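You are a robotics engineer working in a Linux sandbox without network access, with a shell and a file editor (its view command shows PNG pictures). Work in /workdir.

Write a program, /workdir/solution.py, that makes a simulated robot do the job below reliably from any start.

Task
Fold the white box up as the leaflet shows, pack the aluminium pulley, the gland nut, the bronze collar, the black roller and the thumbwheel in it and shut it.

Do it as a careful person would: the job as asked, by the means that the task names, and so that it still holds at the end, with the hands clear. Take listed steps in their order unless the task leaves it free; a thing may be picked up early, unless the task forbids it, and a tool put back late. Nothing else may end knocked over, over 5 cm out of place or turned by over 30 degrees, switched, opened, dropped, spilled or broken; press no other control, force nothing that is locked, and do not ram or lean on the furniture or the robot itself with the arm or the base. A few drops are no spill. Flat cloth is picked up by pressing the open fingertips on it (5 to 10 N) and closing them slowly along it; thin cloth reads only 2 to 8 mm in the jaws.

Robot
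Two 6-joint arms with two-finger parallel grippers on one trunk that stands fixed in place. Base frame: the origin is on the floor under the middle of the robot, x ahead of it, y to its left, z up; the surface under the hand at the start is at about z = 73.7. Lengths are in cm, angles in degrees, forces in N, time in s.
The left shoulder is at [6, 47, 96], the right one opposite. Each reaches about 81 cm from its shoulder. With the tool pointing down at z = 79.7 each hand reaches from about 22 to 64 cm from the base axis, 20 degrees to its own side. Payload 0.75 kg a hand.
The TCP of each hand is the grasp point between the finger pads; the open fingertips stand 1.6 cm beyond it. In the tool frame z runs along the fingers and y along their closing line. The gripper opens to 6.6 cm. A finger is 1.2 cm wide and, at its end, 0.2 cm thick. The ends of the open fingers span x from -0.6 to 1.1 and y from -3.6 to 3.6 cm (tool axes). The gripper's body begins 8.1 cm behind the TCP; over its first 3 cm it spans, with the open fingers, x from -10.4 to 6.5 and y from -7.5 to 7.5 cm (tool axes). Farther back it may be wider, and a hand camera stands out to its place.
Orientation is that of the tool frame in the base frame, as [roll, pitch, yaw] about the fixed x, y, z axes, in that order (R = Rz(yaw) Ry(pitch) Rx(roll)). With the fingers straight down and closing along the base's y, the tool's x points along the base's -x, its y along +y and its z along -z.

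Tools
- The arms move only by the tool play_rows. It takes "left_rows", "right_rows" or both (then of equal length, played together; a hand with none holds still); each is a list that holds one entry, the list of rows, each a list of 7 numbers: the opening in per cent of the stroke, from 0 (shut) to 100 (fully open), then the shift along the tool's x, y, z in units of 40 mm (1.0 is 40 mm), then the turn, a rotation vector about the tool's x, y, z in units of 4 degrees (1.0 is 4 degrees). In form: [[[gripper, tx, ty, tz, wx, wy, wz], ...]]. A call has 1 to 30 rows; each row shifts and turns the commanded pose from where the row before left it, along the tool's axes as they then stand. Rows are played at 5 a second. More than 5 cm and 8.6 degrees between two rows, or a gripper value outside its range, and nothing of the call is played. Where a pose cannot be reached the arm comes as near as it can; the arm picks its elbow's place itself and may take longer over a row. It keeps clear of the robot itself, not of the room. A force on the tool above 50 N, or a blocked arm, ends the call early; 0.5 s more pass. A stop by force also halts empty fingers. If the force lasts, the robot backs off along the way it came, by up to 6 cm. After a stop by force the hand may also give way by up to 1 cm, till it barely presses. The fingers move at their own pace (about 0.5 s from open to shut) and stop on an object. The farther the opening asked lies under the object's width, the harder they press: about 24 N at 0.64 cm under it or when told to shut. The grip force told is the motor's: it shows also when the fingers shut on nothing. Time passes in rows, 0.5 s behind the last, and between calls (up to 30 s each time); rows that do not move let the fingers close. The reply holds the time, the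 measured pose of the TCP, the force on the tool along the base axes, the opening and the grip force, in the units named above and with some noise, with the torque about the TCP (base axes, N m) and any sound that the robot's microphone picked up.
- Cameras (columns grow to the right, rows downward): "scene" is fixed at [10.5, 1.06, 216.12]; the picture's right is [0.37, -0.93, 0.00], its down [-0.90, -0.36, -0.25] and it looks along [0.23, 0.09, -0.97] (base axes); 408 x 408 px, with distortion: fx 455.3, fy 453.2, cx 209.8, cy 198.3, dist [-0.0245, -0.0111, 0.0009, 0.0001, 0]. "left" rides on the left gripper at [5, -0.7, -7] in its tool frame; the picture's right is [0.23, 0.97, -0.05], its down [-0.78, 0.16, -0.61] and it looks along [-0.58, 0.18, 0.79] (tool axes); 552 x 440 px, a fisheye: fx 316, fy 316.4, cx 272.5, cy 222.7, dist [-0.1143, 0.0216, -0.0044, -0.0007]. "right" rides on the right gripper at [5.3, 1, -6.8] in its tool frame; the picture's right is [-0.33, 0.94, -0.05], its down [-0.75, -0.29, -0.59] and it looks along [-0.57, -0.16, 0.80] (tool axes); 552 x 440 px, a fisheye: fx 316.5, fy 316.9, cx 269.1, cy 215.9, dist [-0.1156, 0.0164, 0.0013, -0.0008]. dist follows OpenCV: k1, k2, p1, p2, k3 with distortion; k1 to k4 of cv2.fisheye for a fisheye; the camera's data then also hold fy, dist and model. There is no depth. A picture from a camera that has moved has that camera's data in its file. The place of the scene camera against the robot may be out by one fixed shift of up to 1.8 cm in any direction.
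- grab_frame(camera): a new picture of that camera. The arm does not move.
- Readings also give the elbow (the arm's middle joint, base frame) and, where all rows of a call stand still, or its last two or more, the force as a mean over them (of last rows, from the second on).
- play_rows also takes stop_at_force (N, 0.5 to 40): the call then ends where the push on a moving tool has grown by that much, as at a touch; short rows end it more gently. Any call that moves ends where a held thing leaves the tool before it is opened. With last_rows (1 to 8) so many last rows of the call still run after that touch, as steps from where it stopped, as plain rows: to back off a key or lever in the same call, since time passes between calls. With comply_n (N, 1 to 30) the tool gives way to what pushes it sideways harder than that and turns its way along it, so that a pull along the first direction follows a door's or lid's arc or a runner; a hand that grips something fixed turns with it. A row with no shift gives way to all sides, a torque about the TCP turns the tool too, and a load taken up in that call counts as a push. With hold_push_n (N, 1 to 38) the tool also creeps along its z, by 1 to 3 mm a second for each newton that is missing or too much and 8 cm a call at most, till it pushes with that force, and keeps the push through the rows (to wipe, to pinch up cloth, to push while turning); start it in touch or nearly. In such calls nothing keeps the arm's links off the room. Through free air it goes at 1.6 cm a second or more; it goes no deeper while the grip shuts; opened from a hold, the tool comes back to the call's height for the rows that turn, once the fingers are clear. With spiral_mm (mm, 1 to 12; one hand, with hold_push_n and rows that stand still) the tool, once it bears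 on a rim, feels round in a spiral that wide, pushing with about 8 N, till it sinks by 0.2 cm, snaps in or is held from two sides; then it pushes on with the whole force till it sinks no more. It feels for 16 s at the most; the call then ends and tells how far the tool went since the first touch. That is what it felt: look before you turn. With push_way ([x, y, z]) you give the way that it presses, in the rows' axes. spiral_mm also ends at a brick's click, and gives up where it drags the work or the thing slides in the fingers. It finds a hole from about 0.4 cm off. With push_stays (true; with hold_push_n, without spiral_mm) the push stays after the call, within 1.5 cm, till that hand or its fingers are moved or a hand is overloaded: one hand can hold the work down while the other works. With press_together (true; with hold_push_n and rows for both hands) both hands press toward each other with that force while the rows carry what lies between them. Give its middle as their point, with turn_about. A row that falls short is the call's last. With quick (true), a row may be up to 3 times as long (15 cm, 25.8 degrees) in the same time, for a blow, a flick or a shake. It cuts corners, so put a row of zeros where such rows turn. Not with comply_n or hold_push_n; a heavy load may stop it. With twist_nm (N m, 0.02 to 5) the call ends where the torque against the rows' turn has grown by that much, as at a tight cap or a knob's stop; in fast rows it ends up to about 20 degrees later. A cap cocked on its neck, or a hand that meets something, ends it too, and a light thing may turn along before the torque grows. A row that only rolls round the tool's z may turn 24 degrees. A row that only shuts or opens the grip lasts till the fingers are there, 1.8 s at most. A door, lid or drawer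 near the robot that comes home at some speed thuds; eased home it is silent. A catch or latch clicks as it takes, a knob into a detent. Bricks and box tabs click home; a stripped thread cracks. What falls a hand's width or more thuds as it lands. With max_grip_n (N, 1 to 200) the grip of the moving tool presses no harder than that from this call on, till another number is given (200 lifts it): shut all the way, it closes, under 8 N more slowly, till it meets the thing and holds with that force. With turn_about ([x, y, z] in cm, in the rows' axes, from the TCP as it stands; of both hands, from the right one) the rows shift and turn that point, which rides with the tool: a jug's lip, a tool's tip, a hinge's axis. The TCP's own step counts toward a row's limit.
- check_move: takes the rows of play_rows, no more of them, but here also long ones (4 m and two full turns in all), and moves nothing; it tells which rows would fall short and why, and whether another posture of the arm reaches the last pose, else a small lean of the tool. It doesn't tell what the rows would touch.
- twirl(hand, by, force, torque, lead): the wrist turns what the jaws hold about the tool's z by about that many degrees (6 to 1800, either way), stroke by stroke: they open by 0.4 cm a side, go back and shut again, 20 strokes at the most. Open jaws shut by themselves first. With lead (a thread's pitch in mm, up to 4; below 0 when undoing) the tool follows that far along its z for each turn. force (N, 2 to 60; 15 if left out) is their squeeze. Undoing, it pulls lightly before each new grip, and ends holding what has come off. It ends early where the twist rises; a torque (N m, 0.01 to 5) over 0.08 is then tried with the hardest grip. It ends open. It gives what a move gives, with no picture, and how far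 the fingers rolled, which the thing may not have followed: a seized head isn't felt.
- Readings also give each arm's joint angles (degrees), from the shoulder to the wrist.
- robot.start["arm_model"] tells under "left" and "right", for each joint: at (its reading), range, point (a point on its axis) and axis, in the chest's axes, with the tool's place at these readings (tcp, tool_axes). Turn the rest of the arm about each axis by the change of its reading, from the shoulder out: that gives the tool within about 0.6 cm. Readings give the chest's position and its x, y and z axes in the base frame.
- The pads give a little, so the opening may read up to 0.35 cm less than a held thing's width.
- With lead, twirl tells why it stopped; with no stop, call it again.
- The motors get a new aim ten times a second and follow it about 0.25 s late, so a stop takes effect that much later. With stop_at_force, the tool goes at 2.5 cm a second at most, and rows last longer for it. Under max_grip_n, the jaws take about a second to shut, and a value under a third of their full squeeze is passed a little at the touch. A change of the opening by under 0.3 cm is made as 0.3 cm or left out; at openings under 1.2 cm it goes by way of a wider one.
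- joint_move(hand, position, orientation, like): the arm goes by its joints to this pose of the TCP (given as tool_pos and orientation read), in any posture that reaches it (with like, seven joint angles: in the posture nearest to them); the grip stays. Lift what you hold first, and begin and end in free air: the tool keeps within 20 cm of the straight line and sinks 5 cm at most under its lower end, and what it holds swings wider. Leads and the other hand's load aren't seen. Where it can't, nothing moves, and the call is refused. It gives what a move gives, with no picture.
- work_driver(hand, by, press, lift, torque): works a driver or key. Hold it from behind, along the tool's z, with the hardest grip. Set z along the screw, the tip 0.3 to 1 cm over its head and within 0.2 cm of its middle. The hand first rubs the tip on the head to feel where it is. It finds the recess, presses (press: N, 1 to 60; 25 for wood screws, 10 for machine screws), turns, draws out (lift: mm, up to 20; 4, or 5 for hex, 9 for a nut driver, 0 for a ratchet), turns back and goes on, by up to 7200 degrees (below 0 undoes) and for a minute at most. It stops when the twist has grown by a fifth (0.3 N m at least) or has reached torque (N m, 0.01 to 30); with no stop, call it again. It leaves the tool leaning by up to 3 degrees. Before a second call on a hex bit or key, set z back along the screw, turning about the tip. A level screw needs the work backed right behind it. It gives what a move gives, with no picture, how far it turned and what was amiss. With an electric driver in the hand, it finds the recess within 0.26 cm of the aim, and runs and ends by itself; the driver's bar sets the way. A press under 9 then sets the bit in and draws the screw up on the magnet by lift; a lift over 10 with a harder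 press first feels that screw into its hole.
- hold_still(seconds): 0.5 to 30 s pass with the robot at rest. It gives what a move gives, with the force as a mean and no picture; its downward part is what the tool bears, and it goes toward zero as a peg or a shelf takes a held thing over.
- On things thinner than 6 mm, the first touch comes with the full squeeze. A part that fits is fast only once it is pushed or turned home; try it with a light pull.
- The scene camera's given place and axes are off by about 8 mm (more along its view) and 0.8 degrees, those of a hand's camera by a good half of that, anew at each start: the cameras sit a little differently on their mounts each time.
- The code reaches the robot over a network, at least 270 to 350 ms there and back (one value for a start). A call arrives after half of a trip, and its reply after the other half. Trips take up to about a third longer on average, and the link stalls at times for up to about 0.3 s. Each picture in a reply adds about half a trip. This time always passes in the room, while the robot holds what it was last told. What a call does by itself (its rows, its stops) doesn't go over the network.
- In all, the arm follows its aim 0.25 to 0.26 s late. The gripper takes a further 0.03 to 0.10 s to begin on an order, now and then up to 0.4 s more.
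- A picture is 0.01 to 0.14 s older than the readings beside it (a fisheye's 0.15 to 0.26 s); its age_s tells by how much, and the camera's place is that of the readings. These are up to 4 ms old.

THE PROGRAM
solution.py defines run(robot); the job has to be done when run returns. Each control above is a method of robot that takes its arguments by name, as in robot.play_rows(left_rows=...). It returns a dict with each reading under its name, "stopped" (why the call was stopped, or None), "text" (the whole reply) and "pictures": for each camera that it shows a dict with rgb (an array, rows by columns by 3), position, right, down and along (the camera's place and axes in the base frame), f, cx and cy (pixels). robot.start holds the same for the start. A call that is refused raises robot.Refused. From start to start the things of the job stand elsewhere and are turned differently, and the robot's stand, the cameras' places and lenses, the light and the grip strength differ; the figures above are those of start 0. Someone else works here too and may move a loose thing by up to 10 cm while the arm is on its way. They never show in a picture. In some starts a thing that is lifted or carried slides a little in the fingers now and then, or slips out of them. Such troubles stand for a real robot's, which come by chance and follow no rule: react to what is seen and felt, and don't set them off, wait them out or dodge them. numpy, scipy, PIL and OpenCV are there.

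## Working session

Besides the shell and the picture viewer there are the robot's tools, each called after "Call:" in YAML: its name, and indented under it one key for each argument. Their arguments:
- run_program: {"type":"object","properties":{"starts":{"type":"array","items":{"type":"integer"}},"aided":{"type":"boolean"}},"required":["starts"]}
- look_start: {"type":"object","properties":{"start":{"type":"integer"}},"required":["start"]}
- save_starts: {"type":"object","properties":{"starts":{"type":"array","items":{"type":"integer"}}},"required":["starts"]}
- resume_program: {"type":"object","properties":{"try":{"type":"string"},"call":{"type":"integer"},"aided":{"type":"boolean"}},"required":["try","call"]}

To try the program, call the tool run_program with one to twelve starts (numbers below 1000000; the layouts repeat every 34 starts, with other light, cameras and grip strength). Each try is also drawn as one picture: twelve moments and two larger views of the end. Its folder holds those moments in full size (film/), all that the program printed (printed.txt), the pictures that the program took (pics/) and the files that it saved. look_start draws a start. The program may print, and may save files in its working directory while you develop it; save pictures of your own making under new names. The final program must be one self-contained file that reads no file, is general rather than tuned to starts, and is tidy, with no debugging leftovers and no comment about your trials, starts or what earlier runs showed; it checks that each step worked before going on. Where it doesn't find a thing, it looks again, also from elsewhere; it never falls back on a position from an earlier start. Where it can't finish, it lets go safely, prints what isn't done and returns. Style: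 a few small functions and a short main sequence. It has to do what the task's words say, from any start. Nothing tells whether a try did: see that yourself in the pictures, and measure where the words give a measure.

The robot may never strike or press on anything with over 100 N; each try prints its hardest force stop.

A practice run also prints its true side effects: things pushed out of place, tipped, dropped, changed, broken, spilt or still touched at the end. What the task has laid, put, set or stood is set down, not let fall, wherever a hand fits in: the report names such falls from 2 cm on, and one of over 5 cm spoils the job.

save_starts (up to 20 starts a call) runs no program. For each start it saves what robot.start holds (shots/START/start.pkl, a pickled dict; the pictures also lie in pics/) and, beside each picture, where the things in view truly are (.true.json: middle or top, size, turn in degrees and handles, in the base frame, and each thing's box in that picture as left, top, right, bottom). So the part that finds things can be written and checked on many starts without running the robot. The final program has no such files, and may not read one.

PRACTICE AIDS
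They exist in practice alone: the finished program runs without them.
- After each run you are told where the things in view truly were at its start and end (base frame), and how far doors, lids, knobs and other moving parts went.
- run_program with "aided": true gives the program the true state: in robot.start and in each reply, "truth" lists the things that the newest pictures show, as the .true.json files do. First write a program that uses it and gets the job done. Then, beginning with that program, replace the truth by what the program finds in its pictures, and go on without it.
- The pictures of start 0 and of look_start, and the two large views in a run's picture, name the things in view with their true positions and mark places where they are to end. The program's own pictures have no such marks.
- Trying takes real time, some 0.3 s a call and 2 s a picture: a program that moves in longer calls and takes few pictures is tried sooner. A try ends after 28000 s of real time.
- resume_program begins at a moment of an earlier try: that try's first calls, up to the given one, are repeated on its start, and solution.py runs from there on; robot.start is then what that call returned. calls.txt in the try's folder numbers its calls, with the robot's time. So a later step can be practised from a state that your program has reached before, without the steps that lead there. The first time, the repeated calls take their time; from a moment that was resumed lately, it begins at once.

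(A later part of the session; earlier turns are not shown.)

Call:
run_program:
  starts: [124,125,126,127,128,129,130,131,132,133,134,135]
  aided: false

```text
start 124: the program ran to its end; ended at 1364 s after 654 calls; force stops 0; side effects: none; picture: runs/063_start124/film.png
truly, at the start (base frame, cm): white box middle [46.7, -14.0, 73.8], turned 24.0 degrees; aluminium pulley middle [51.3, -40.4, 74.6], turned 27.0 degrees; white box inside top [46.6, -13.9, 74.0], turned 24.0 degrees; gland nut middle [65.5, -40.1, 74.6], turned -12.0 degrees; bronze collar middle [33.7, -34.4, 74.7], turned 106.0 degrees; black roller middle [48.6, 20.3, 74.6], turned -4.0 degrees; thumbwheel middle [46.4, 32.3, 74.5], turned 136.0 degrees; white box lid middle [38.1, 5.0, 73.8], turned to -0.0 degrees (shut 90.0, open 0.0); white box left front ear middle [39.6, -29.1, 73.8], turned to -0.0 degrees (shut 90.0, open 0.0); white box inner wall middle [53.5, -29.0, 73.8], turned to -0.0 degrees (shut 90.0, open 0.0); white box lid flap middle [34.0, 13.9, 73.8], turned to 0.0 degrees (shut 90.0, open 0.0); white box wall top middle [52.3, -26.4, 73.8], turned to -0.0 degrees (shut 90.0, open 0.0); white box left lid wing middle [27.3, 0.5, 73.8], turned to 0.0 degrees (shut 90.0, open 0.0); white box front wall middle [51.1, -23.8, 73.8], turned to -0.0 degrees (shut 90.0, open 0.0); white box back wall middle [42.3, -4.3, 73.8], turned to -0.0 degrees (shut 90.0, open 0.0); white box right lid wing middle [48.5, 10.1, 73.8], turned to 0.0 degrees (shut 90.0, open 0.0)
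truly, at the end (base frame, cm): white box inside top [39.7, 1.0, 74.0], turned -1.0 degrees
truly, parts that move: white box lid turns from 90 (shut) to 0 (open) degrees: -0 at the start, -0 to 94.8 on the way, 94.8 at the end; white box left front ear turns from 90 (shut) to 0 (open) degrees: -0 at the start, -78.5 to 161 on the way, 89.6 at the end; white box inner wall turns from 90 (shut) to 0 (open) degrees: -0 at the start, -0 to 110.6 on the way, 98.4 at the end; white box lid flap turns from 90 (shut) to 0 (open) degrees: 0 at the start, -26.1 to 125.2 on the way, 85 at the end; white box wall top turns from 90 (shut) to 0 (open) degrees: -0 at the start, -0.2 to 97.4 on the way, 80.7 at the end; white box left lid wing turns from 90 (shut) to 0 (open) degrees: 0 at the start, 0 to 154.9 on the way, 90.6 at the end; white box front wall turns from 90 (shut) to 0 (open) degrees: -0 at the start, -1.2 to 90.5 on the way, 89.5 at the end; white box back wall turns from 90 (shut) to 0 (open) degrees: -0 at the start, -1.2 to 90.5 on the way, 87.7 at the end

start 125: the program ran to its end; ended at 1377 s after 663 calls; force stops 1, the hardest at 50 N; side effects: none; picture: runs/063_start125/film.png
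truly, at the start (base frame, cm): white box middle [38.5, -10.9, 73.3], turned 44.0 degrees; aluminium pulley middle [53.2, -46.7, 74.1], turned -54.0 degrees; white box inside top [38.4, -10.8, 73.5], turned 44.0 degrees; gland nut middle [22.7, 31.5, 74.1], turned 167.0 degrees; bronze collar middle [46.3, -36.1, 74.2], turned 9.0 degrees; black roller middle [57.1, -34.9, 74.1], turned 37.0 degrees; thumbwheel middle [42.7, 21.6, 74.0], turned -33.0 degrees; white box left front ear middle [36.8, -27.4, 73.3], turned to -0.0 degrees (shut 90.0, open 0.0); white box lid middle [24.0, 4.2, 73.3], turned to -0.0 degrees (shut 90.0, open 0.0); white box left side middle [29.3, -19.7, 73.3], turned to 0.0 degrees (shut 90.0, open 0.0); white box back wall middle [31.1, -3.2, 73.3], turned to -0.0 degrees (shut 90.0, open 0.0); white box right lid wing middle [32.1, 12.5, 73.3], turned to 0.0 degrees (shut 90.0, open 0.0); white box right back ear middle [40.2, 5.6, 73.3], turned to 0.0 degrees (shut 90.0, open 0.0); white box wall top middle [48.0, -20.7, 73.3], turned to -0.0 degrees (shut 90.0, open 0.0); white box lid flap middle [17.2, 11.2, 73.3], turned to 0.0 degrees (shut 90.0, open 0.0); white box front wall middle [45.9, -18.6, 73.3], turned to -0.0 degrees (shut 90.0, open 0.0)
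truly, at the end (base frame, cm): white box middle [33.7, 1.8, 73.3], turned -5.0 degrees; white box inside top [33.8, 1.9, 73.5], turned -5.0 degrees
truly, parts that move: white box left front ear turns from 90 (shut) to 0 (open) degrees: -0 at the start, -77.5 to 161.6 on the way, 89.6 at the end; white box lid turns from 90 (shut) to 0 (open) degrees: -0 at the start, -0.1 to 93.6 on the way, 93.6 at the end; white box left side turns from 90 (shut) to 0 (open) degrees: 0 at the start, 0 to 160.9 on the way, 89.6 at the end; white box back wall turns from 90 (shut) to 0 (open) degrees: -0 at the start, -3.5 to 90.5 on the way, 88.9 at the end; white box right lid wing turns from 90 (shut) to 0 (open) degrees: 0 at the start, 0 to 154.5 on the way, 90.5 at the end; white box right back ear turns from 90 (shut) to 0 (open) degrees: 0 at the start, -78 to 159.7 on the way, 89.5 at the end; white box wall top turns from 90 (shut) to 0 (open) degrees: -0 at the start, -0.3 to 97.6 on the way, 82.1 at the end; white box lid flap turns from 90 (shut) to 0 (open) degrees: 0 at the start, -32 to 125.3 on the way, 86.4 at the end

start 126: the program ran to its end; ended at 1316 s after 632 calls; force stops 0; side effects: none; picture: runs/063_start126/film.png
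truly, at the start (base frame, cm): white box middle [47.5, -4.1, 74.3], turned 9.0 degrees; aluminium pulley middle [62.8, -35.3, 75.0], turned -177.0 degrees; white box inside top [47.5, -4.0, 74.4], turned 9.0 degrees; gland nut middle [52.9, 30.6, 75.0], turned -113.0 degrees; bronze collar middle [49.8, -34.4, 75.1], turned -91.0 degrees; black roller middle [40.4, -26.3, 75.0], turned 124.0 degrees; thumbwheel middle [66.1, 35.2, 75.0], turned 0.0 degrees; white box left front ear middle [36.7, -16.8, 74.3], turned to -0.0 degrees (shut 90.0, open 0.0); white box left lid wing middle [32.6, 15.0, 74.3], turned to 0.0 degrees (shut 90.0, open 0.0); white box left side middle [35.0, -6.2, 74.3], turned to 0.0 degrees (shut 90.0, open 0.0); white box wall top middle [49.7, -17.6, 74.3], turned to -0.0 degrees (shut 90.0, open 0.0); white box front wall middle [49.3, -14.7, 74.3], turned to -0.0 degrees (shut 90.0, open 0.0); white box inner wall middle [50.2, -20.4, 74.3], turned to -0.0 degrees (shut 90.0, open 0.0); white box left back ear middle [33.3, 4.4, 74.3], turned to 0.0 degrees (shut 90.0, open 0.0); white box lid middle [44.1, 16.5, 74.3], turned to 0.0 degrees (shut 90.0, open 0.0); white box back wall middle [45.8, 6.5, 74.3], turned to -0.0 degrees (shut 90.0, open 0.0)
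truly, at the end (base frame, cm): white box middle [42.7, 1.5, 74.3], turned 1.0 degrees; white box inside top [42.7, 1.7, 74.4], turned 1.0 degrees
truly, parts that move: white box left front ear turns from 90 (shut) to 0 (open) degrees: -0 at the start, -78.9 to 161.4 on the way, 89.6 at the end; white box left lid wing turns from 90 (shut) to 0 (open) degrees: 0 at the start, 0 to 155.7 on the way, 91.2 at the end; white box left side turns from 90 (shut) to 0 (open) degrees: 0 at the start, -0.1 to 161.4 on the way, 90 at the end; white box wall top turns from 90 (shut) to 0 (open) degrees: -0 at the start, -0 to 97.6 on the way, 82.4 at the end; white box front wall turns from 90 (shut) to 0 (open) degrees: -0 at the start, -4.1 to 90.5 on the way, 89.5 at the end; white box inner wall turns from 90 (shut) to 0 (open) degrees: -0 at the start, -0 to 109.6 on the way, 96.7 at the end; white box left back ear turns from 90 (shut) to 0 (open) degrees: 0 at the start, -78.9 to 161.8 on the way, 89.6 at the end; white box lid turns from 90 (shut) to 0 (open) degrees: 0 at the start, 0 to 93.3 on the way, 93.3 at the end

start 127: the program ran to its end; ended at 1404 s after 689 calls; force stops 0; side effects: none; picture: runs/063_start127/film.png
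truly, at the start (base frame, cm): white box middle [44.1, -1.0, 73.2], turned 3.0 degrees; aluminium pulley middle [32.0, -22.0, 74.0], turned 62.0 degrees; white box inside top [44.1, -0.8, 73.4], turned 3.0 degrees; gland nut middle [56.4, -35.6, 74.0], turned -27.0 degrees; bronze collar middle [58.7, 30.0, 74.1], turned -69.0 degrees; black roller middle [56.8, -28.8, 74.0], turned -156.0 degrees; thumbwheel middle [42.1, 38.4, 73.9], turned 19.0 degrees; white box lid middle [42.9, 19.9, 73.2], turned to 0.0 degrees (shut 90.0, open 0.0); white box left lid wing middle [31.2, 19.6, 73.2], turned to 0.0 degrees (shut 90.0, open 0.0); white box back wall middle [43.5, 9.7, 73.2], turned to -0.0 degrees (shut 90.0, open 0.0); white box left back ear middle [30.8, 9.0, 73.2], turned to 0.0 degrees (shut 90.0, open 0.0); white box lid flap middle [42.4, 29.6, 73.2], turned to 0.0 degrees (shut 90.0, open 0.0); white box left front ear middle [32.0, -12.4, 73.2], turned to -0.0 degrees (shut 90.0, open 0.0); white box right lid wing middle [54.5, 20.9, 73.2], turned to 0.0 degrees (shut 90.0, open 0.0); white box wall top middle [44.8, -14.6, 73.2], turned to -0.0 degrees (shut 90.0, open 0.0); white box front wall middle [44.7, -11.7, 73.2], turned to -0.0 degrees (shut 90.0, open 0.0)
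truly, at the end (base frame, cm): white box middle [38.1, 1.8, 73.2], turned -4.0 degrees; white box inside top [38.2, 1.9, 73.4], turned -4.0 degrees
truly, parts that move: white box lid turns from 90 (shut) to 0 (open) degrees: 0 at the start, 0 to 92.6 on the way, 92.6 at the end; white box left lid wing turns from 90 (shut) to 0 (open) degrees: 0 at the start, 0 to 155.1 on the way, 91 at the end; white box back wall turns from 90 (shut) to 0 (open) degrees: -0 at the start, -3.9 to 90.5 on the way, 89.9 at the end; white box left back ear turns from 90 (shut) to 0 (open) degrees: 0 at the start, -78.9 to 162 on the way, 89.6 at the end; white box lid flap turns from 90 (shut) to 0 (open) degrees: 0 at the start, -22.6 to 125.5 on the way, 87.6 at the end; white box left front ear turns from 90 (shut) to 0 (open) degrees: -0 at the start, -78.9 to 161.3 on the way, 89.6 at the end; white box right lid wing turns from 90 (shut) to 0 (open) degrees: 0 at the start, 0 to 154.1 on the way, 90.1 at the end; white box wall top turns from 90 (shut) to 0 (open) degrees: -0 at the start, -0.3 to 97.2 on the way, 80.6 at the end

start 128: the program ran to its end; ended at 1390 s after 652 calls; force stops 0; side effects: none; picture: runs/063_start128/film.png
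truly, at the start (base frame, cm): white box middle [42.8, 2.3, 74.6], turned -8.0 degrees; aluminium pulley middle [48.0, 50.9, 75.4], turned 6.0 degrees; white box inside top [42.8, 2.5, 74.8], turned -8.0 degrees; gland nut middle [56.4, -17.7, 75.4], turned 128.0 degrees; bronze collar middle [38.9, -23.7, 75.5], turned -175.0 degrees; black roller middle [28.3, -14.6, 75.4], turned 78.0 degrees; thumbwheel middle [66.9, 27.1, 75.3], turned -73.0 degrees; white box left front ear middle [28.7, -6.6, 74.6], turned to -0.0 degrees (shut 90.0, open 0.0); white box front wall middle [41.3, -8.3, 74.6], turned to -0.0 degrees (shut 90.0, open 0.0); white box wall top middle [40.9, -11.2, 74.6], turned to -0.0 degrees (shut 90.0, open 0.0); white box inner wall middle [40.5, -14.0, 74.6], turned to -0.0 degrees (shut 90.0, open 0.0); white box left side middle [30.1, 4.0, 74.6], turned to 0.0 degrees (shut 90.0, open 0.0); white box left lid wing middle [34.0, 25.0, 74.6], turned to 0.0 degrees (shut 90.0, open 0.0); white box left back ear middle [31.6, 14.6, 74.6], turned to 0.0 degrees (shut 90.0, open 0.0); white box lid middle [45.6, 23.1, 74.6], turned to 0.0 degrees (shut 90.0, open 0.0); white box back wall middle [44.2, 13.0, 74.6], turned to -0.0 degrees (shut 90.0, open 0.0)
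truly, at the end (base frame, cm): white box middle [35.7, 1.2, 74.6], turned -4.0 degrees; white box inside top [35.7, 1.3, 74.8], turned -4.0 degrees
truly, parts that move: white box left front ear turns from 90 (shut) to 0 (open) degrees: -0 at the start, -75 to 160.5 on the way, 89.6 at the end; white box front wall turns from 90 (shut) to 0 (open) degrees: -0 at the start, -2.3 to 90.5 on the way, 89.5 at the end; white box wall top turns from 90 (shut) to 0 (open) degrees: -0 at the start, -0.2 to 97.7 on the way, 82.3 at the end; white box inner wall turns from 90 (shut) to 0 (open) degrees: -0 at the start, -0 to 110.2 on the way, 96.8 at the end; white box left side turns from 90 (shut) to 0 (open) degrees: 0 at the start, 0 to 160.3 on the way, 90.1 at the end; white box left lid wing turns from 90 (shut) to 0 (open) degrees: 0 at the start, 0 to 154.7 on the way, 90.6 at the end; white box left back ear turns from 90 (shut) to 0 (open) degrees: 0 at the start, -75 to 160.2 on the way, 89.5 at the end; white box lid turns from 90 (shut) to 0 (open) degrees: 0 at the start, -0.1 to 94.8 on the way, 94.8 at the end

start 129: the program ran to its end; ended at 1285 s after 607 calls; force stops 0; side effects: none; picture: runs/063_start129/film.png
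truly, at the start (base frame, cm): white box middle [38.0, -6.2, 73.5], turned 164.0 degrees; aluminium pulley middle [41.7, -40.4, 74.3], turned -12.0 degrees; white box inside top [37.9, -6.3, 73.7], turned 164.0 degrees; gland nut middle [32.3, 17.8, 74.3], turned -68.0 degrees; bronze collar middle [30.2, -44.7, 74.4], turned -178.0 degrees; black roller middle [44.2, -46.6, 74.3], turned 158.0 degrees; thumbwheel middle [59.1, -7.5, 74.2], turned 159.0 degrees; white box front wall middle [40.9, 4.2, 73.5], turned to -0.0 degrees (shut 90.0, open 0.0); white box right side middle [25.7, -2.7, 73.5], turned to 0.0 degrees (shut 90.0, open 0.0); white box wall top middle [41.7, 6.9, 73.5], turned to -0.0 degrees (shut 90.0, open 0.0); white box right front ear middle [28.7, 7.7, 73.5], turned to -0.0 degrees (shut 90.0, open 0.0); white box inner wall middle [42.5, 9.7, 73.5], turned to -0.0 degrees (shut 90.0, open 0.0); white box lid flap middle [29.5, -35.7, 73.5], turned to 0.0 degrees (shut 90.0, open 0.0); white box back wall middle [35.0, -16.5, 73.5], turned to -0.0 degrees (shut 90.0, open 0.0); white box lid middle [32.2, -26.3, 73.5], turned to 0.0 degrees (shut 90.0, open 0.0); white box right back ear middle [22.8, -12.9, 73.5], turned to 0.0 degrees (shut 90.0, open 0.0)
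truly, at the end (base frame, cm): white box middle [33.6, -0.9, 73.5], turned -179.0 degrees; white box inside top [33.6, -1.1, 73.7], turned -179.0 degrees
truly, parts that move: white box front wall turns from 90 (shut) to 0 (open) degrees: -0 at the start, -1 to 90.6 on the way, 89.5 at the end; white box right side turns from 90 (shut) to 0 (open) degrees: 0 at the start, 0 to 158.9 on the way, 90 at the end; white box wall top turns from 90 (shut) to 0 (open) degrees: -0 at the start, -0.2 to 97.3 on the way, 80.9 at the end; white box right front ear turns from 90 (shut) to 0 (open) degrees: -0 at the start, -71.2 to 159.1 on the way, 89.6 at the end; white box inner wall turns from 90 (shut) to 0 (open) degrees: -0 at the start, -0 to 110.9 on the way, 98.2 at the end; white box lid flap turns from 90 (shut) to 0 (open) degrees: 0 at the start, -30.4 to 125.8 on the way, 85 at the end; white box back wall turns from 90 (shut) to 0 (open) degrees: -0 at the start, -1.2 to 90.5 on the way, 87.7 at the end; white box lid turns from 90 (shut) to 0 (open) degrees: 0 at the start, 0 to 94.8 on the way, 94.8 at the end

start 130: the program ran to its end; ended at 250 s after 161 calls; force stops 0; side effects: none; picture: runs/063_start130/film.png
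truly, at the start (base frame, cm): white box middle [37.4, 3.2, 73.5], turned 35.0 degrees; aluminium pulley middle [31.1, 38.6, 74.3], turned -122.0 degrees; white box inside top [37.3, 3.3, 73.7], turned 35.0 degrees; gland nut middle [39.9, 38.4, 74.3], turned 97.0 degrees; bronze collar middle [26.8, -18.7, 74.4], turned 15.0 degrees; black roller middle [34.0, -29.8, 74.3], turned 106.0 degrees; thumbwheel middle [57.3, -29.4, 74.2], turned 80.0 degrees; white box left front ear middle [33.2, -12.9, 73.5], turned to -0.0 degrees (shut 90.0, open 0.0); white box wall top middle [45.2, -8.0, 73.5], turned to -0.0 degrees (shut 90.0, open 0.0); white box inner wall middle [46.9, -10.3, 73.5], turned to -0.0 degrees (shut 90.0, open 0.0); white box front wall middle [43.6, -5.6, 73.5], turned to -0.0 degrees (shut 90.0, open 0.0); white box left side middle [27.0, -4.1, 73.5], turned to 0.0 degrees (shut 90.0, open 0.0); white box right front ear middle [54.0, 1.7, 73.5], turned to -0.0 degrees (shut 90.0, open 0.0); white box right back ear middle [41.6, 19.2, 73.5], turned to 0.0 degrees (shut 90.0, open 0.0); white box right lid wing middle [34.7, 27.3, 73.5], turned to 0.0 degrees (shut 90.0, open 0.0); white box back wall middle [31.2, 11.9, 73.5], turned to -0.0 degrees (shut 90.0, open 0.0)
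truly, at the end (base frame, cm): white box middle [37.4, 3.2, 73.5], turned 35.0 degrees; aluminium pulley middle [31.1, 38.6, 74.3], turned -122.0 degrees; white box inside top [37.3, 3.3, 73.7], turned 35.0 degrees; gland nut middle [39.9, 38.4, 74.3], turned 97.0 degrees; bronze collar middle [45.8, -40.2, 74.4], turned -74.0 degrees; black roller middle [35.6, -42.2, 74.3], turned 9.0 degrees; thumbwheel middle [57.3, -29.4, 74.2], turned 80.0 degrees; white box right lid wing middle [34.7, 27.3, 73.5], turned to 0.0 degrees (shut 90.0, open 0.0); white box lid flap middle [19.7, 28.3, 73.5], turned to 0.0 degrees (shut 90.0, open 0.0); white box lid middle [25.3, 20.3, 73.5], turned to -0.0 degrees (shut 90.0, open 0.0); white box right back ear middle [41.6, 19.2, 73.5], turned to 0.0 degrees (shut 90.0, open 0.0)
truly, parts that move: white box left front ear turns from 90 (shut) to 0 (open) degrees: -0 at the start, -0 to -0 on the way, -0 at the end; white box wall top turns from 90 (shut) to 0 (open) degrees: -0 at the start, -0 to -0 on the way, -0 at the end; white box inner wall turns from 90 (shut) to 0 (open) degrees: -0 at the start, -0 to -0 on the way, -0 at the end; white box front wall turns from 90 (shut) to 0 (open) degrees: -0 at the start, -0 to -0 on the way, -0 at the end; white box left side turns from 90 (shut) to 0 (open) degrees: 0 at the start, 0 to 0 on the way, 0 at the end; white box right front ear turns from 90 (shut) to 0 (open) degrees: -0 at the start, -0 to -0 on the way, -0 at the end; white box right back ear turns from 90 (shut) to 0 (open) degrees: 0 at the start, 0 to 0 on the way, 0 at the end; white box right lid wing turns from 90 (shut) to 0 (open) degrees: 0 at the start, 0 to 0 on the way, 0 at the end
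Stopped because the left arm finds no way to [20.5 27.8 83.6]. Not folded, packed or shut: far side, near side, near front ear, near back ear, far back ear, far front ear, front wall, back wall, far wing, near wing, flap, aluminium pulley, gland nut, bronze collar, black roller, thumbwheel, lid.

start 131: the program ran to its end; ended at 1493 s after 692 calls; force stops 0; side effects: none; picture: runs/063_start131/film.png
truly, at the start (base frame, cm): white box middle [32.9, -18.2, 73.9], turned -11.0 degrees; aluminium pulley middle [35.7, 22.8, 74.6], turned 30.0 degrees; white box inside top [32.9, -18.0, 74.0], turned -11.0 degrees; gland nut middle [54.5, 19.8, 74.6], turned 160.0 degrees; bronze collar middle [32.5, -49.8, 74.7], turned -122.0 degrees; black roller middle [28.3, -42.8, 74.6], turned 29.0 degrees; thumbwheel middle [48.0, -38.6, 74.6], turned -39.0 degrees; white box lid middle [36.9, 2.4, 73.9], turned to 0.0 degrees (shut 90.0, open 0.0); white box back wall middle [34.9, -7.6, 73.9], turned to -0.0 degrees (shut 90.0, open 0.0); white box left lid wing middle [25.5, 4.9, 73.9], turned to 0.0 degrees (shut 90.0, open 0.0); white box right front ear middle [43.3, -31.1, 73.9], turned to -0.0 degrees (shut 90.0, open 0.0); white box lid flap middle [38.7, 12.0, 73.9], turned to 0.0 degrees (shut 90.0, open 0.0); white box right lid wing middle [48.4, 0.5, 73.9], turned to 0.0 degrees (shut 90.0, open 0.0); white box left back ear middle [22.4, -5.3, 73.9], turned to 0.0 degrees (shut 90.0, open 0.0); white box inner wall middle [29.8, -34.3, 73.9], turned to -0.0 degrees (shut 90.0, open 0.0); white box right back ear middle [47.4, -10.1, 73.9], turned to 0.0 degrees (shut 90.0, open 0.0)
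truly, at the end (base frame, cm): white box middle [33.7, -0.3, 73.9], turned 9.0 degrees; white box inside top [33.7, -0.1, 74.0], turned 9.0 degrees
truly, parts that move: white box lid turns from 90 (shut) to 0 (open) degrees: 0 at the start, -0.3 to 94.8 on the way, 94.8 at the end; white box back wall turns from 90 (shut) to 0 (open) degrees: -0 at the start, -1.5 to 90.6 on the way, 87.7 at the end; white box left lid wing turns from 90 (shut) to 0 (open) degrees: 0 at the start, 0 to 153.5 on the way, 90.2 at the end; white box right front ear turns from 90 (shut) to 0 (open) degrees: -0 at the start, -74.1 to 155.7 on the way, 89.6 at the end; white box lid flap turns from 90 (shut) to 0 (open) degrees: 0 at the start, -33.1 to 126.7 on the way, 85 at the end; white box right lid wing turns from 90 (shut) to 0 (open) degrees: 0 at the start, 0 to 154.6 on the way, 90.8 at the end; white box left back ear turns from 90 (shut) to 0 (open) degrees: 0 at the start, -78.3 to 159.5 on the way, 89.5 at the end; white box inner wall turns from 90 (shut) to 0 (open) degrees: -0 at the start, -0 to 117.8 on the way, 98.8 at the end

start 132: the program ran to its end; ended at 1323 s after 628 calls; force stops 0; side effects: none; picture: runs/063_start132/film.png
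truly, at the start (base frame, cm): white box middle [35.9, -4.0, 73.4], turned 1.0 degrees; aluminium pulley middle [28.9, -34.8, 74.1], turned 72.0 degrees; white box inside top [35.9, -3.8, 73.5], turned 1.0 degrees; gland nut middle [50.5, 39.0, 74.1], turned -65.0 degrees; bronze collar middle [56.7, -38.1, 74.2], turned -22.0 degrees; black roller middle [39.8, 32.3, 74.1], turned 122.0 degrees; thumbwheel middle [49.5, -32.0, 74.1], turned 165.0 degrees; white box inner wall middle [36.2, -20.4, 73.4], turned to -0.0 degrees (shut 90.0, open 0.0); white box wall top middle [36.2, -17.6, 73.4], turned to -0.0 degrees (shut 90.0, open 0.0); white box right front ear middle [48.8, -14.5, 73.4], turned to -0.0 degrees (shut 90.0, open 0.0); white box front wall middle [36.1, -14.7, 73.4], turned to -0.0 degrees (shut 90.0, open 0.0); white box left back ear middle [23.0, 6.5, 73.4], turned to 0.0 degrees (shut 90.0, open 0.0); white box back wall middle [35.7, 6.8, 73.4], turned to -0.0 degrees (shut 90.0, open 0.0); white box left lid wing middle [23.8, 17.1, 73.4], turned to 0.0 degrees (shut 90.0, open 0.0); white box left front ear middle [23.4, -15.0, 73.4], turned to -0.0 degrees (shut 90.0, open 0.0); white box left side middle [23.2, -4.2, 73.4], turned to 0.0 degrees (shut 90.0, open 0.0)
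truly, at the end (base frame, cm): white box inside top [33.8, 1.5, 73.5], turned -6.0 degrees
truly, parts that move: white box inner wall turns from 90 (shut) to 0 (open) degrees: -0 at the start, -0 to 110.3 on the way, 96.4 at the end; white box wall top turns from 90 (shut) to 0 (open) degrees: -0 at the start, -0.2 to 97.6 on the way, 82.7 at the end; white box right front ear turns from 90 (shut) to 0 (open) degrees: -0 at the start, -77 to 157.6 on the way, 89.6 at the end; white box front wall turns from 90 (shut) to 0 (open) degrees: -0 at the start, -4.4 to 90.5 on the way, 89.5 at the end; white box left back ear turns from 90 (shut) to 0 (open) degrees: 0 at the start, -77.2 to 163 on the way, 89.5 at the end; white box back wall turns from 90 (shut) to 0 (open) degrees: -0 at the start, -2.7 to 90.5 on the way, 87.7 at the end; white box left lid wing turns from 90 (shut) to 0 (open) degrees: 0 at the start, 0 to 154.1 on the way, 90.2 at the end; white box left front ear turns from 90 (shut) to 0 (open) degrees: -0 at the start, -77.2 to 160.4 on the way, 89.6 at the end

start 133: the program ran to its end; ended at 1421 s after 681 calls; force stops 0; side effects: none; picture: runs/063_start133/film.png
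truly, at the start (base frame, cm): white box middle [45.8, -13.9, 74.4], turned -155.0 degrees; aluminium pulley middle [61.9, -45.5, 75.1], turned -70.0 degrees; white box inside top [45.9, -14.1, 74.5], turned -155.0 degrees; gland nut middle [36.1, 15.5, 75.1], turned 136.0 degrees; bronze collar middle [33.7, -41.3, 75.2], turned -22.0 degrees; black roller middle [43.6, 13.7, 75.1], turned 175.0 degrees; thumbwheel middle [37.7, -47.1, 75.1], turned -9.0 degrees; white box right lid wing middle [44.3, -38.1, 74.4], turned to 0.0 degrees (shut 90.0, open 0.0); white box right back ear middle [38.9, -29.0, 74.4], turned to 0.0 degrees (shut 90.0, open 0.0); white box lid middle [54.8, -32.9, 74.4], turned to 0.0 degrees (shut 90.0, open 0.0); white box lid flap middle [58.9, -41.7, 74.4], turned to 0.0 degrees (shut 90.0, open 0.0); white box inner wall middle [38.8, 1.0, 74.4], turned to 0.0 degrees (shut 90.0, open 0.0); white box right front ear middle [29.8, -9.6, 74.4], turned to -0.0 degrees (shut 90.0, open 0.0); white box wall top middle [40.0, -1.6, 74.4], turned to -0.0 degrees (shut 90.0, open 0.0); white box back wall middle [50.4, -23.6, 74.4], turned to -0.0 degrees (shut 90.0, open 0.0); white box front wall middle [41.3, -4.2, 74.4], turned to -0.0 degrees (shut 90.0, open 0.0)
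truly, at the end (base frame, cm): white box inside top [39.6, -1.1, 74.5], turned 179.0 degrees
truly, parts that move: white box right lid wing turns from 90 (shut) to 0 (open) degrees: 0 at the start, 0 to 155.2 on the way, 90.4 at the end; white box right back ear turns from 90 (shut) to 0 (open) degrees: 0 at the start, -78.8 to 159.6 on the way, 89.5 at the end; white box lid turns from 90 (shut) to 0 (open) degrees: 0 at the start, 0 to 94.8 on the way, 94.8 at the end; white box lid flap turns from 90 (shut) to 0 (open) degrees: 0 at the start, -23.9 to 126 on the way, 85 at the end; white box inner wall turns from 90 (shut) to 0 (open) degrees: 0 at the start, 0 to 110.2 on the way, 99 at the end; white box right front ear turns from 90 (shut) to 0 (open) degrees: -0 at the start, -78.8 to 159.2 on the way, 89.6 at the end; white box wall top turns from 90 (shut) to 0 (open) degrees: -0 at the start, -0.2 to 97.5 on the way, 80.1 at the end; white box back wall turns from 90 (shut) to 0 (open) degrees: -0 at the start, -2.2 to 90.5 on the way, 87.7 at the end

start 134: the program ran to its end; ended at 1311 s after 635 calls; force stops 0; side effects: none; picture: runs/063_start134/film.png
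truly, at the start (base frame, cm): white box middle [44.4, 8.6, 74.2], turned 16.0 degrees; aluminium pulley middle [42.2, -21.2, 74.9], turned -144.0 degrees; white box inside top [44.3, 8.8, 74.3], turned 16.0 degrees; gland nut middle [60.3, 32.2, 74.9], turned -13.0 degrees; bronze collar middle [27.7, -11.3, 75.0], turned -39.0 degrees; black roller middle [40.8, 47.7, 74.9], turned 113.0 degrees; thumbwheel middle [56.1, -10.6, 74.9], turned 125.0 degrees; white box lid middle [38.8, 28.8, 74.2], turned to -0.0 degrees (shut 90.0, open 0.0); white box left lid wing middle [27.4, 26.0, 74.2], turned to 0.0 degrees (shut 90.0, open 0.0); white box back wall middle [41.5, 19.0, 74.2], turned to -0.0 degrees (shut 90.0, open 0.0); white box left back ear middle [29.3, 15.5, 74.2], turned to 0.0 degrees (shut 90.0, open 0.0); white box lid flap middle [36.1, 38.2, 74.2], turned to 0.0 degrees (shut 90.0, open 0.0); white box left front ear middle [35.0, -5.1, 74.2], turned to -0.0 degrees (shut 90.0, open 0.0); white box right lid wing middle [49.9, 32.2, 74.2], turned to 0.0 degrees (shut 90.0, open 0.0); white box left side middle [32.1, 5.2, 74.2], turned to 0.0 degrees (shut 90.0, open 0.0); white box right back ear middle [53.7, 22.3, 74.2], turned to 0.0 degrees (shut 90.0, open 0.0)
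truly, at the end (base frame, cm): white box inside top [35.5, 2.7, 74.3], turned -12.0 degrees; white box back wall middle [37.1, 10.6, 76.7], turned to 87.7 degrees (shut 90.0, open 0.0)
truly, parts that move: white box lid turns from 90 (shut) to 0 (open) degrees: -0 at the start, -0.1 to 94.7 on the way, 94.7 at the end; white box left lid wing turns from 90 (shut) to 0 (open) degrees: 0 at the start, -0.3 to 154.5 on the way, 90.6 at the end; white box back wall turns from 90 (shut) to 0 (open) degrees: -0 at the start, -0.9 to 90.5 on the way, 87.7 at the end; white box left back ear turns from 90 (shut) to 0 (open) degrees: 0 at the start, -74.7 to 159.8 on the way, 89.5 at the end; white box lid flap turns from 90 (shut) to 0 (open) degrees: 0 at the start, -32.6 to 125.1 on the way, 85.1 at the end; white box left front ear turns from 90 (shut) to 0 (open) degrees: -0 at the start, -74.7 to 158.9 on the way, 89.6 at the end; white box right lid wing turns from 90 (shut) to 0 (open) degrees: 0 at the start, 0 to 154.9 on the way, 90 at the end; white box left side turns from 90 (shut) to 0 (open) degrees: 0 at the start, 0 to 160.2 on the way, 89.9 at the end

start 135: the program ran to its end; ended at 1322 s after 637 calls; force stops 0; side effects: none; picture: runs/063_start135/film.png
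truly, at the start (base frame, cm): white box middle [36.2, -4.0, 73.9], turned -14.0 degrees; aluminium pulley middle [41.4, 38.1, 74.6], turned 138.0 degrees; white box inside top [36.2, -3.8, 74.0], turned -14.0 degrees; gland nut middle [23.5, 44.4, 74.6], turned 172.0 degrees; bronze collar middle [31.3, -27.0, 74.7], turned -46.0 degrees; black roller middle [54.8, -20.8, 74.6], turned -105.0 degrees; thumbwheel middle [45.8, -26.6, 74.6], turned 16.0 degrees; white box front wall middle [33.6, -14.4, 73.9], turned to -0.0 degrees (shut 90.0, open 0.0); white box wall top middle [32.9, -17.2, 73.9], turned to -0.0 degrees (shut 90.0, open 0.0); white box inner wall middle [32.2, -20.0, 73.9], turned to -0.0 degrees (shut 90.0, open 0.0); white box right front ear middle [45.9, -17.5, 73.9], turned to -0.0 degrees (shut 90.0, open 0.0); white box right side middle [48.5, -7.1, 73.9], turned to 0.0 degrees (shut 90.0, open 0.0); white box left front ear middle [21.3, -11.3, 73.9], turned to -0.0 degrees (shut 90.0, open 0.0); white box left side middle [23.9, -0.9, 73.9], turned to 0.0 degrees (shut 90.0, open 0.0); white box back wall middle [38.8, 6.4, 73.9], turned to -0.0 degrees (shut 90.0, open 0.0); white box right back ear middle [51.1, 3.2, 73.9], turned to 0.0 degrees (shut 90.0, open 0.0)
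truly, at the end (base frame, cm): white box middle [33.8, 3.9, 73.9], turned -6.0 degrees; white box inside top [33.8, 4.1, 74.0], turned -6.0 degrees; white box back wall middle [34.6, 12.1, 76.4], turned to 89.6 degrees (shut 90.0, open 0.0)
truly, parts that move: white box front wall turns from 90 (shut) to 0 (open) degrees: -0 at the start, -3.4 to 90.9 on the way, 89.5 at the end; white box wall top turns from 90 (shut) to 0 (open) degrees: -0 at the start, -0.3 to 97.7 on the way, 80.7 at the end; white box inner wall turns from 90 (shut) to 0 (open) degrees: -0 at the start, -0 to 108.5 on the way, 98.3 at the end; white box right front ear turns from 90 (shut) to 0 (open) degrees: -0 at the start, -75.5 to 157.2 on the way, 89.6 at the end; white box right side turns from 90 (shut) to 0 (open) degrees: 0 at the start, 0 to 160.4 on the way, 89.5 at the end; white box left front ear turns from 90 (shut) to 0 (open) degrees: -0 at the start, -74.9 to 161 on the way, 89.6 at the end; white box left side turns from 90 (shut) to 0 (open) degrees: 0 at the start, 0 to 160.2 on the way, 89.7 at the end; white box back wall turns from 90 (shut) to 0 (open) degrees: -0 at the start, -2.9 to 90.5 on the way, 89.6 at the end
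```

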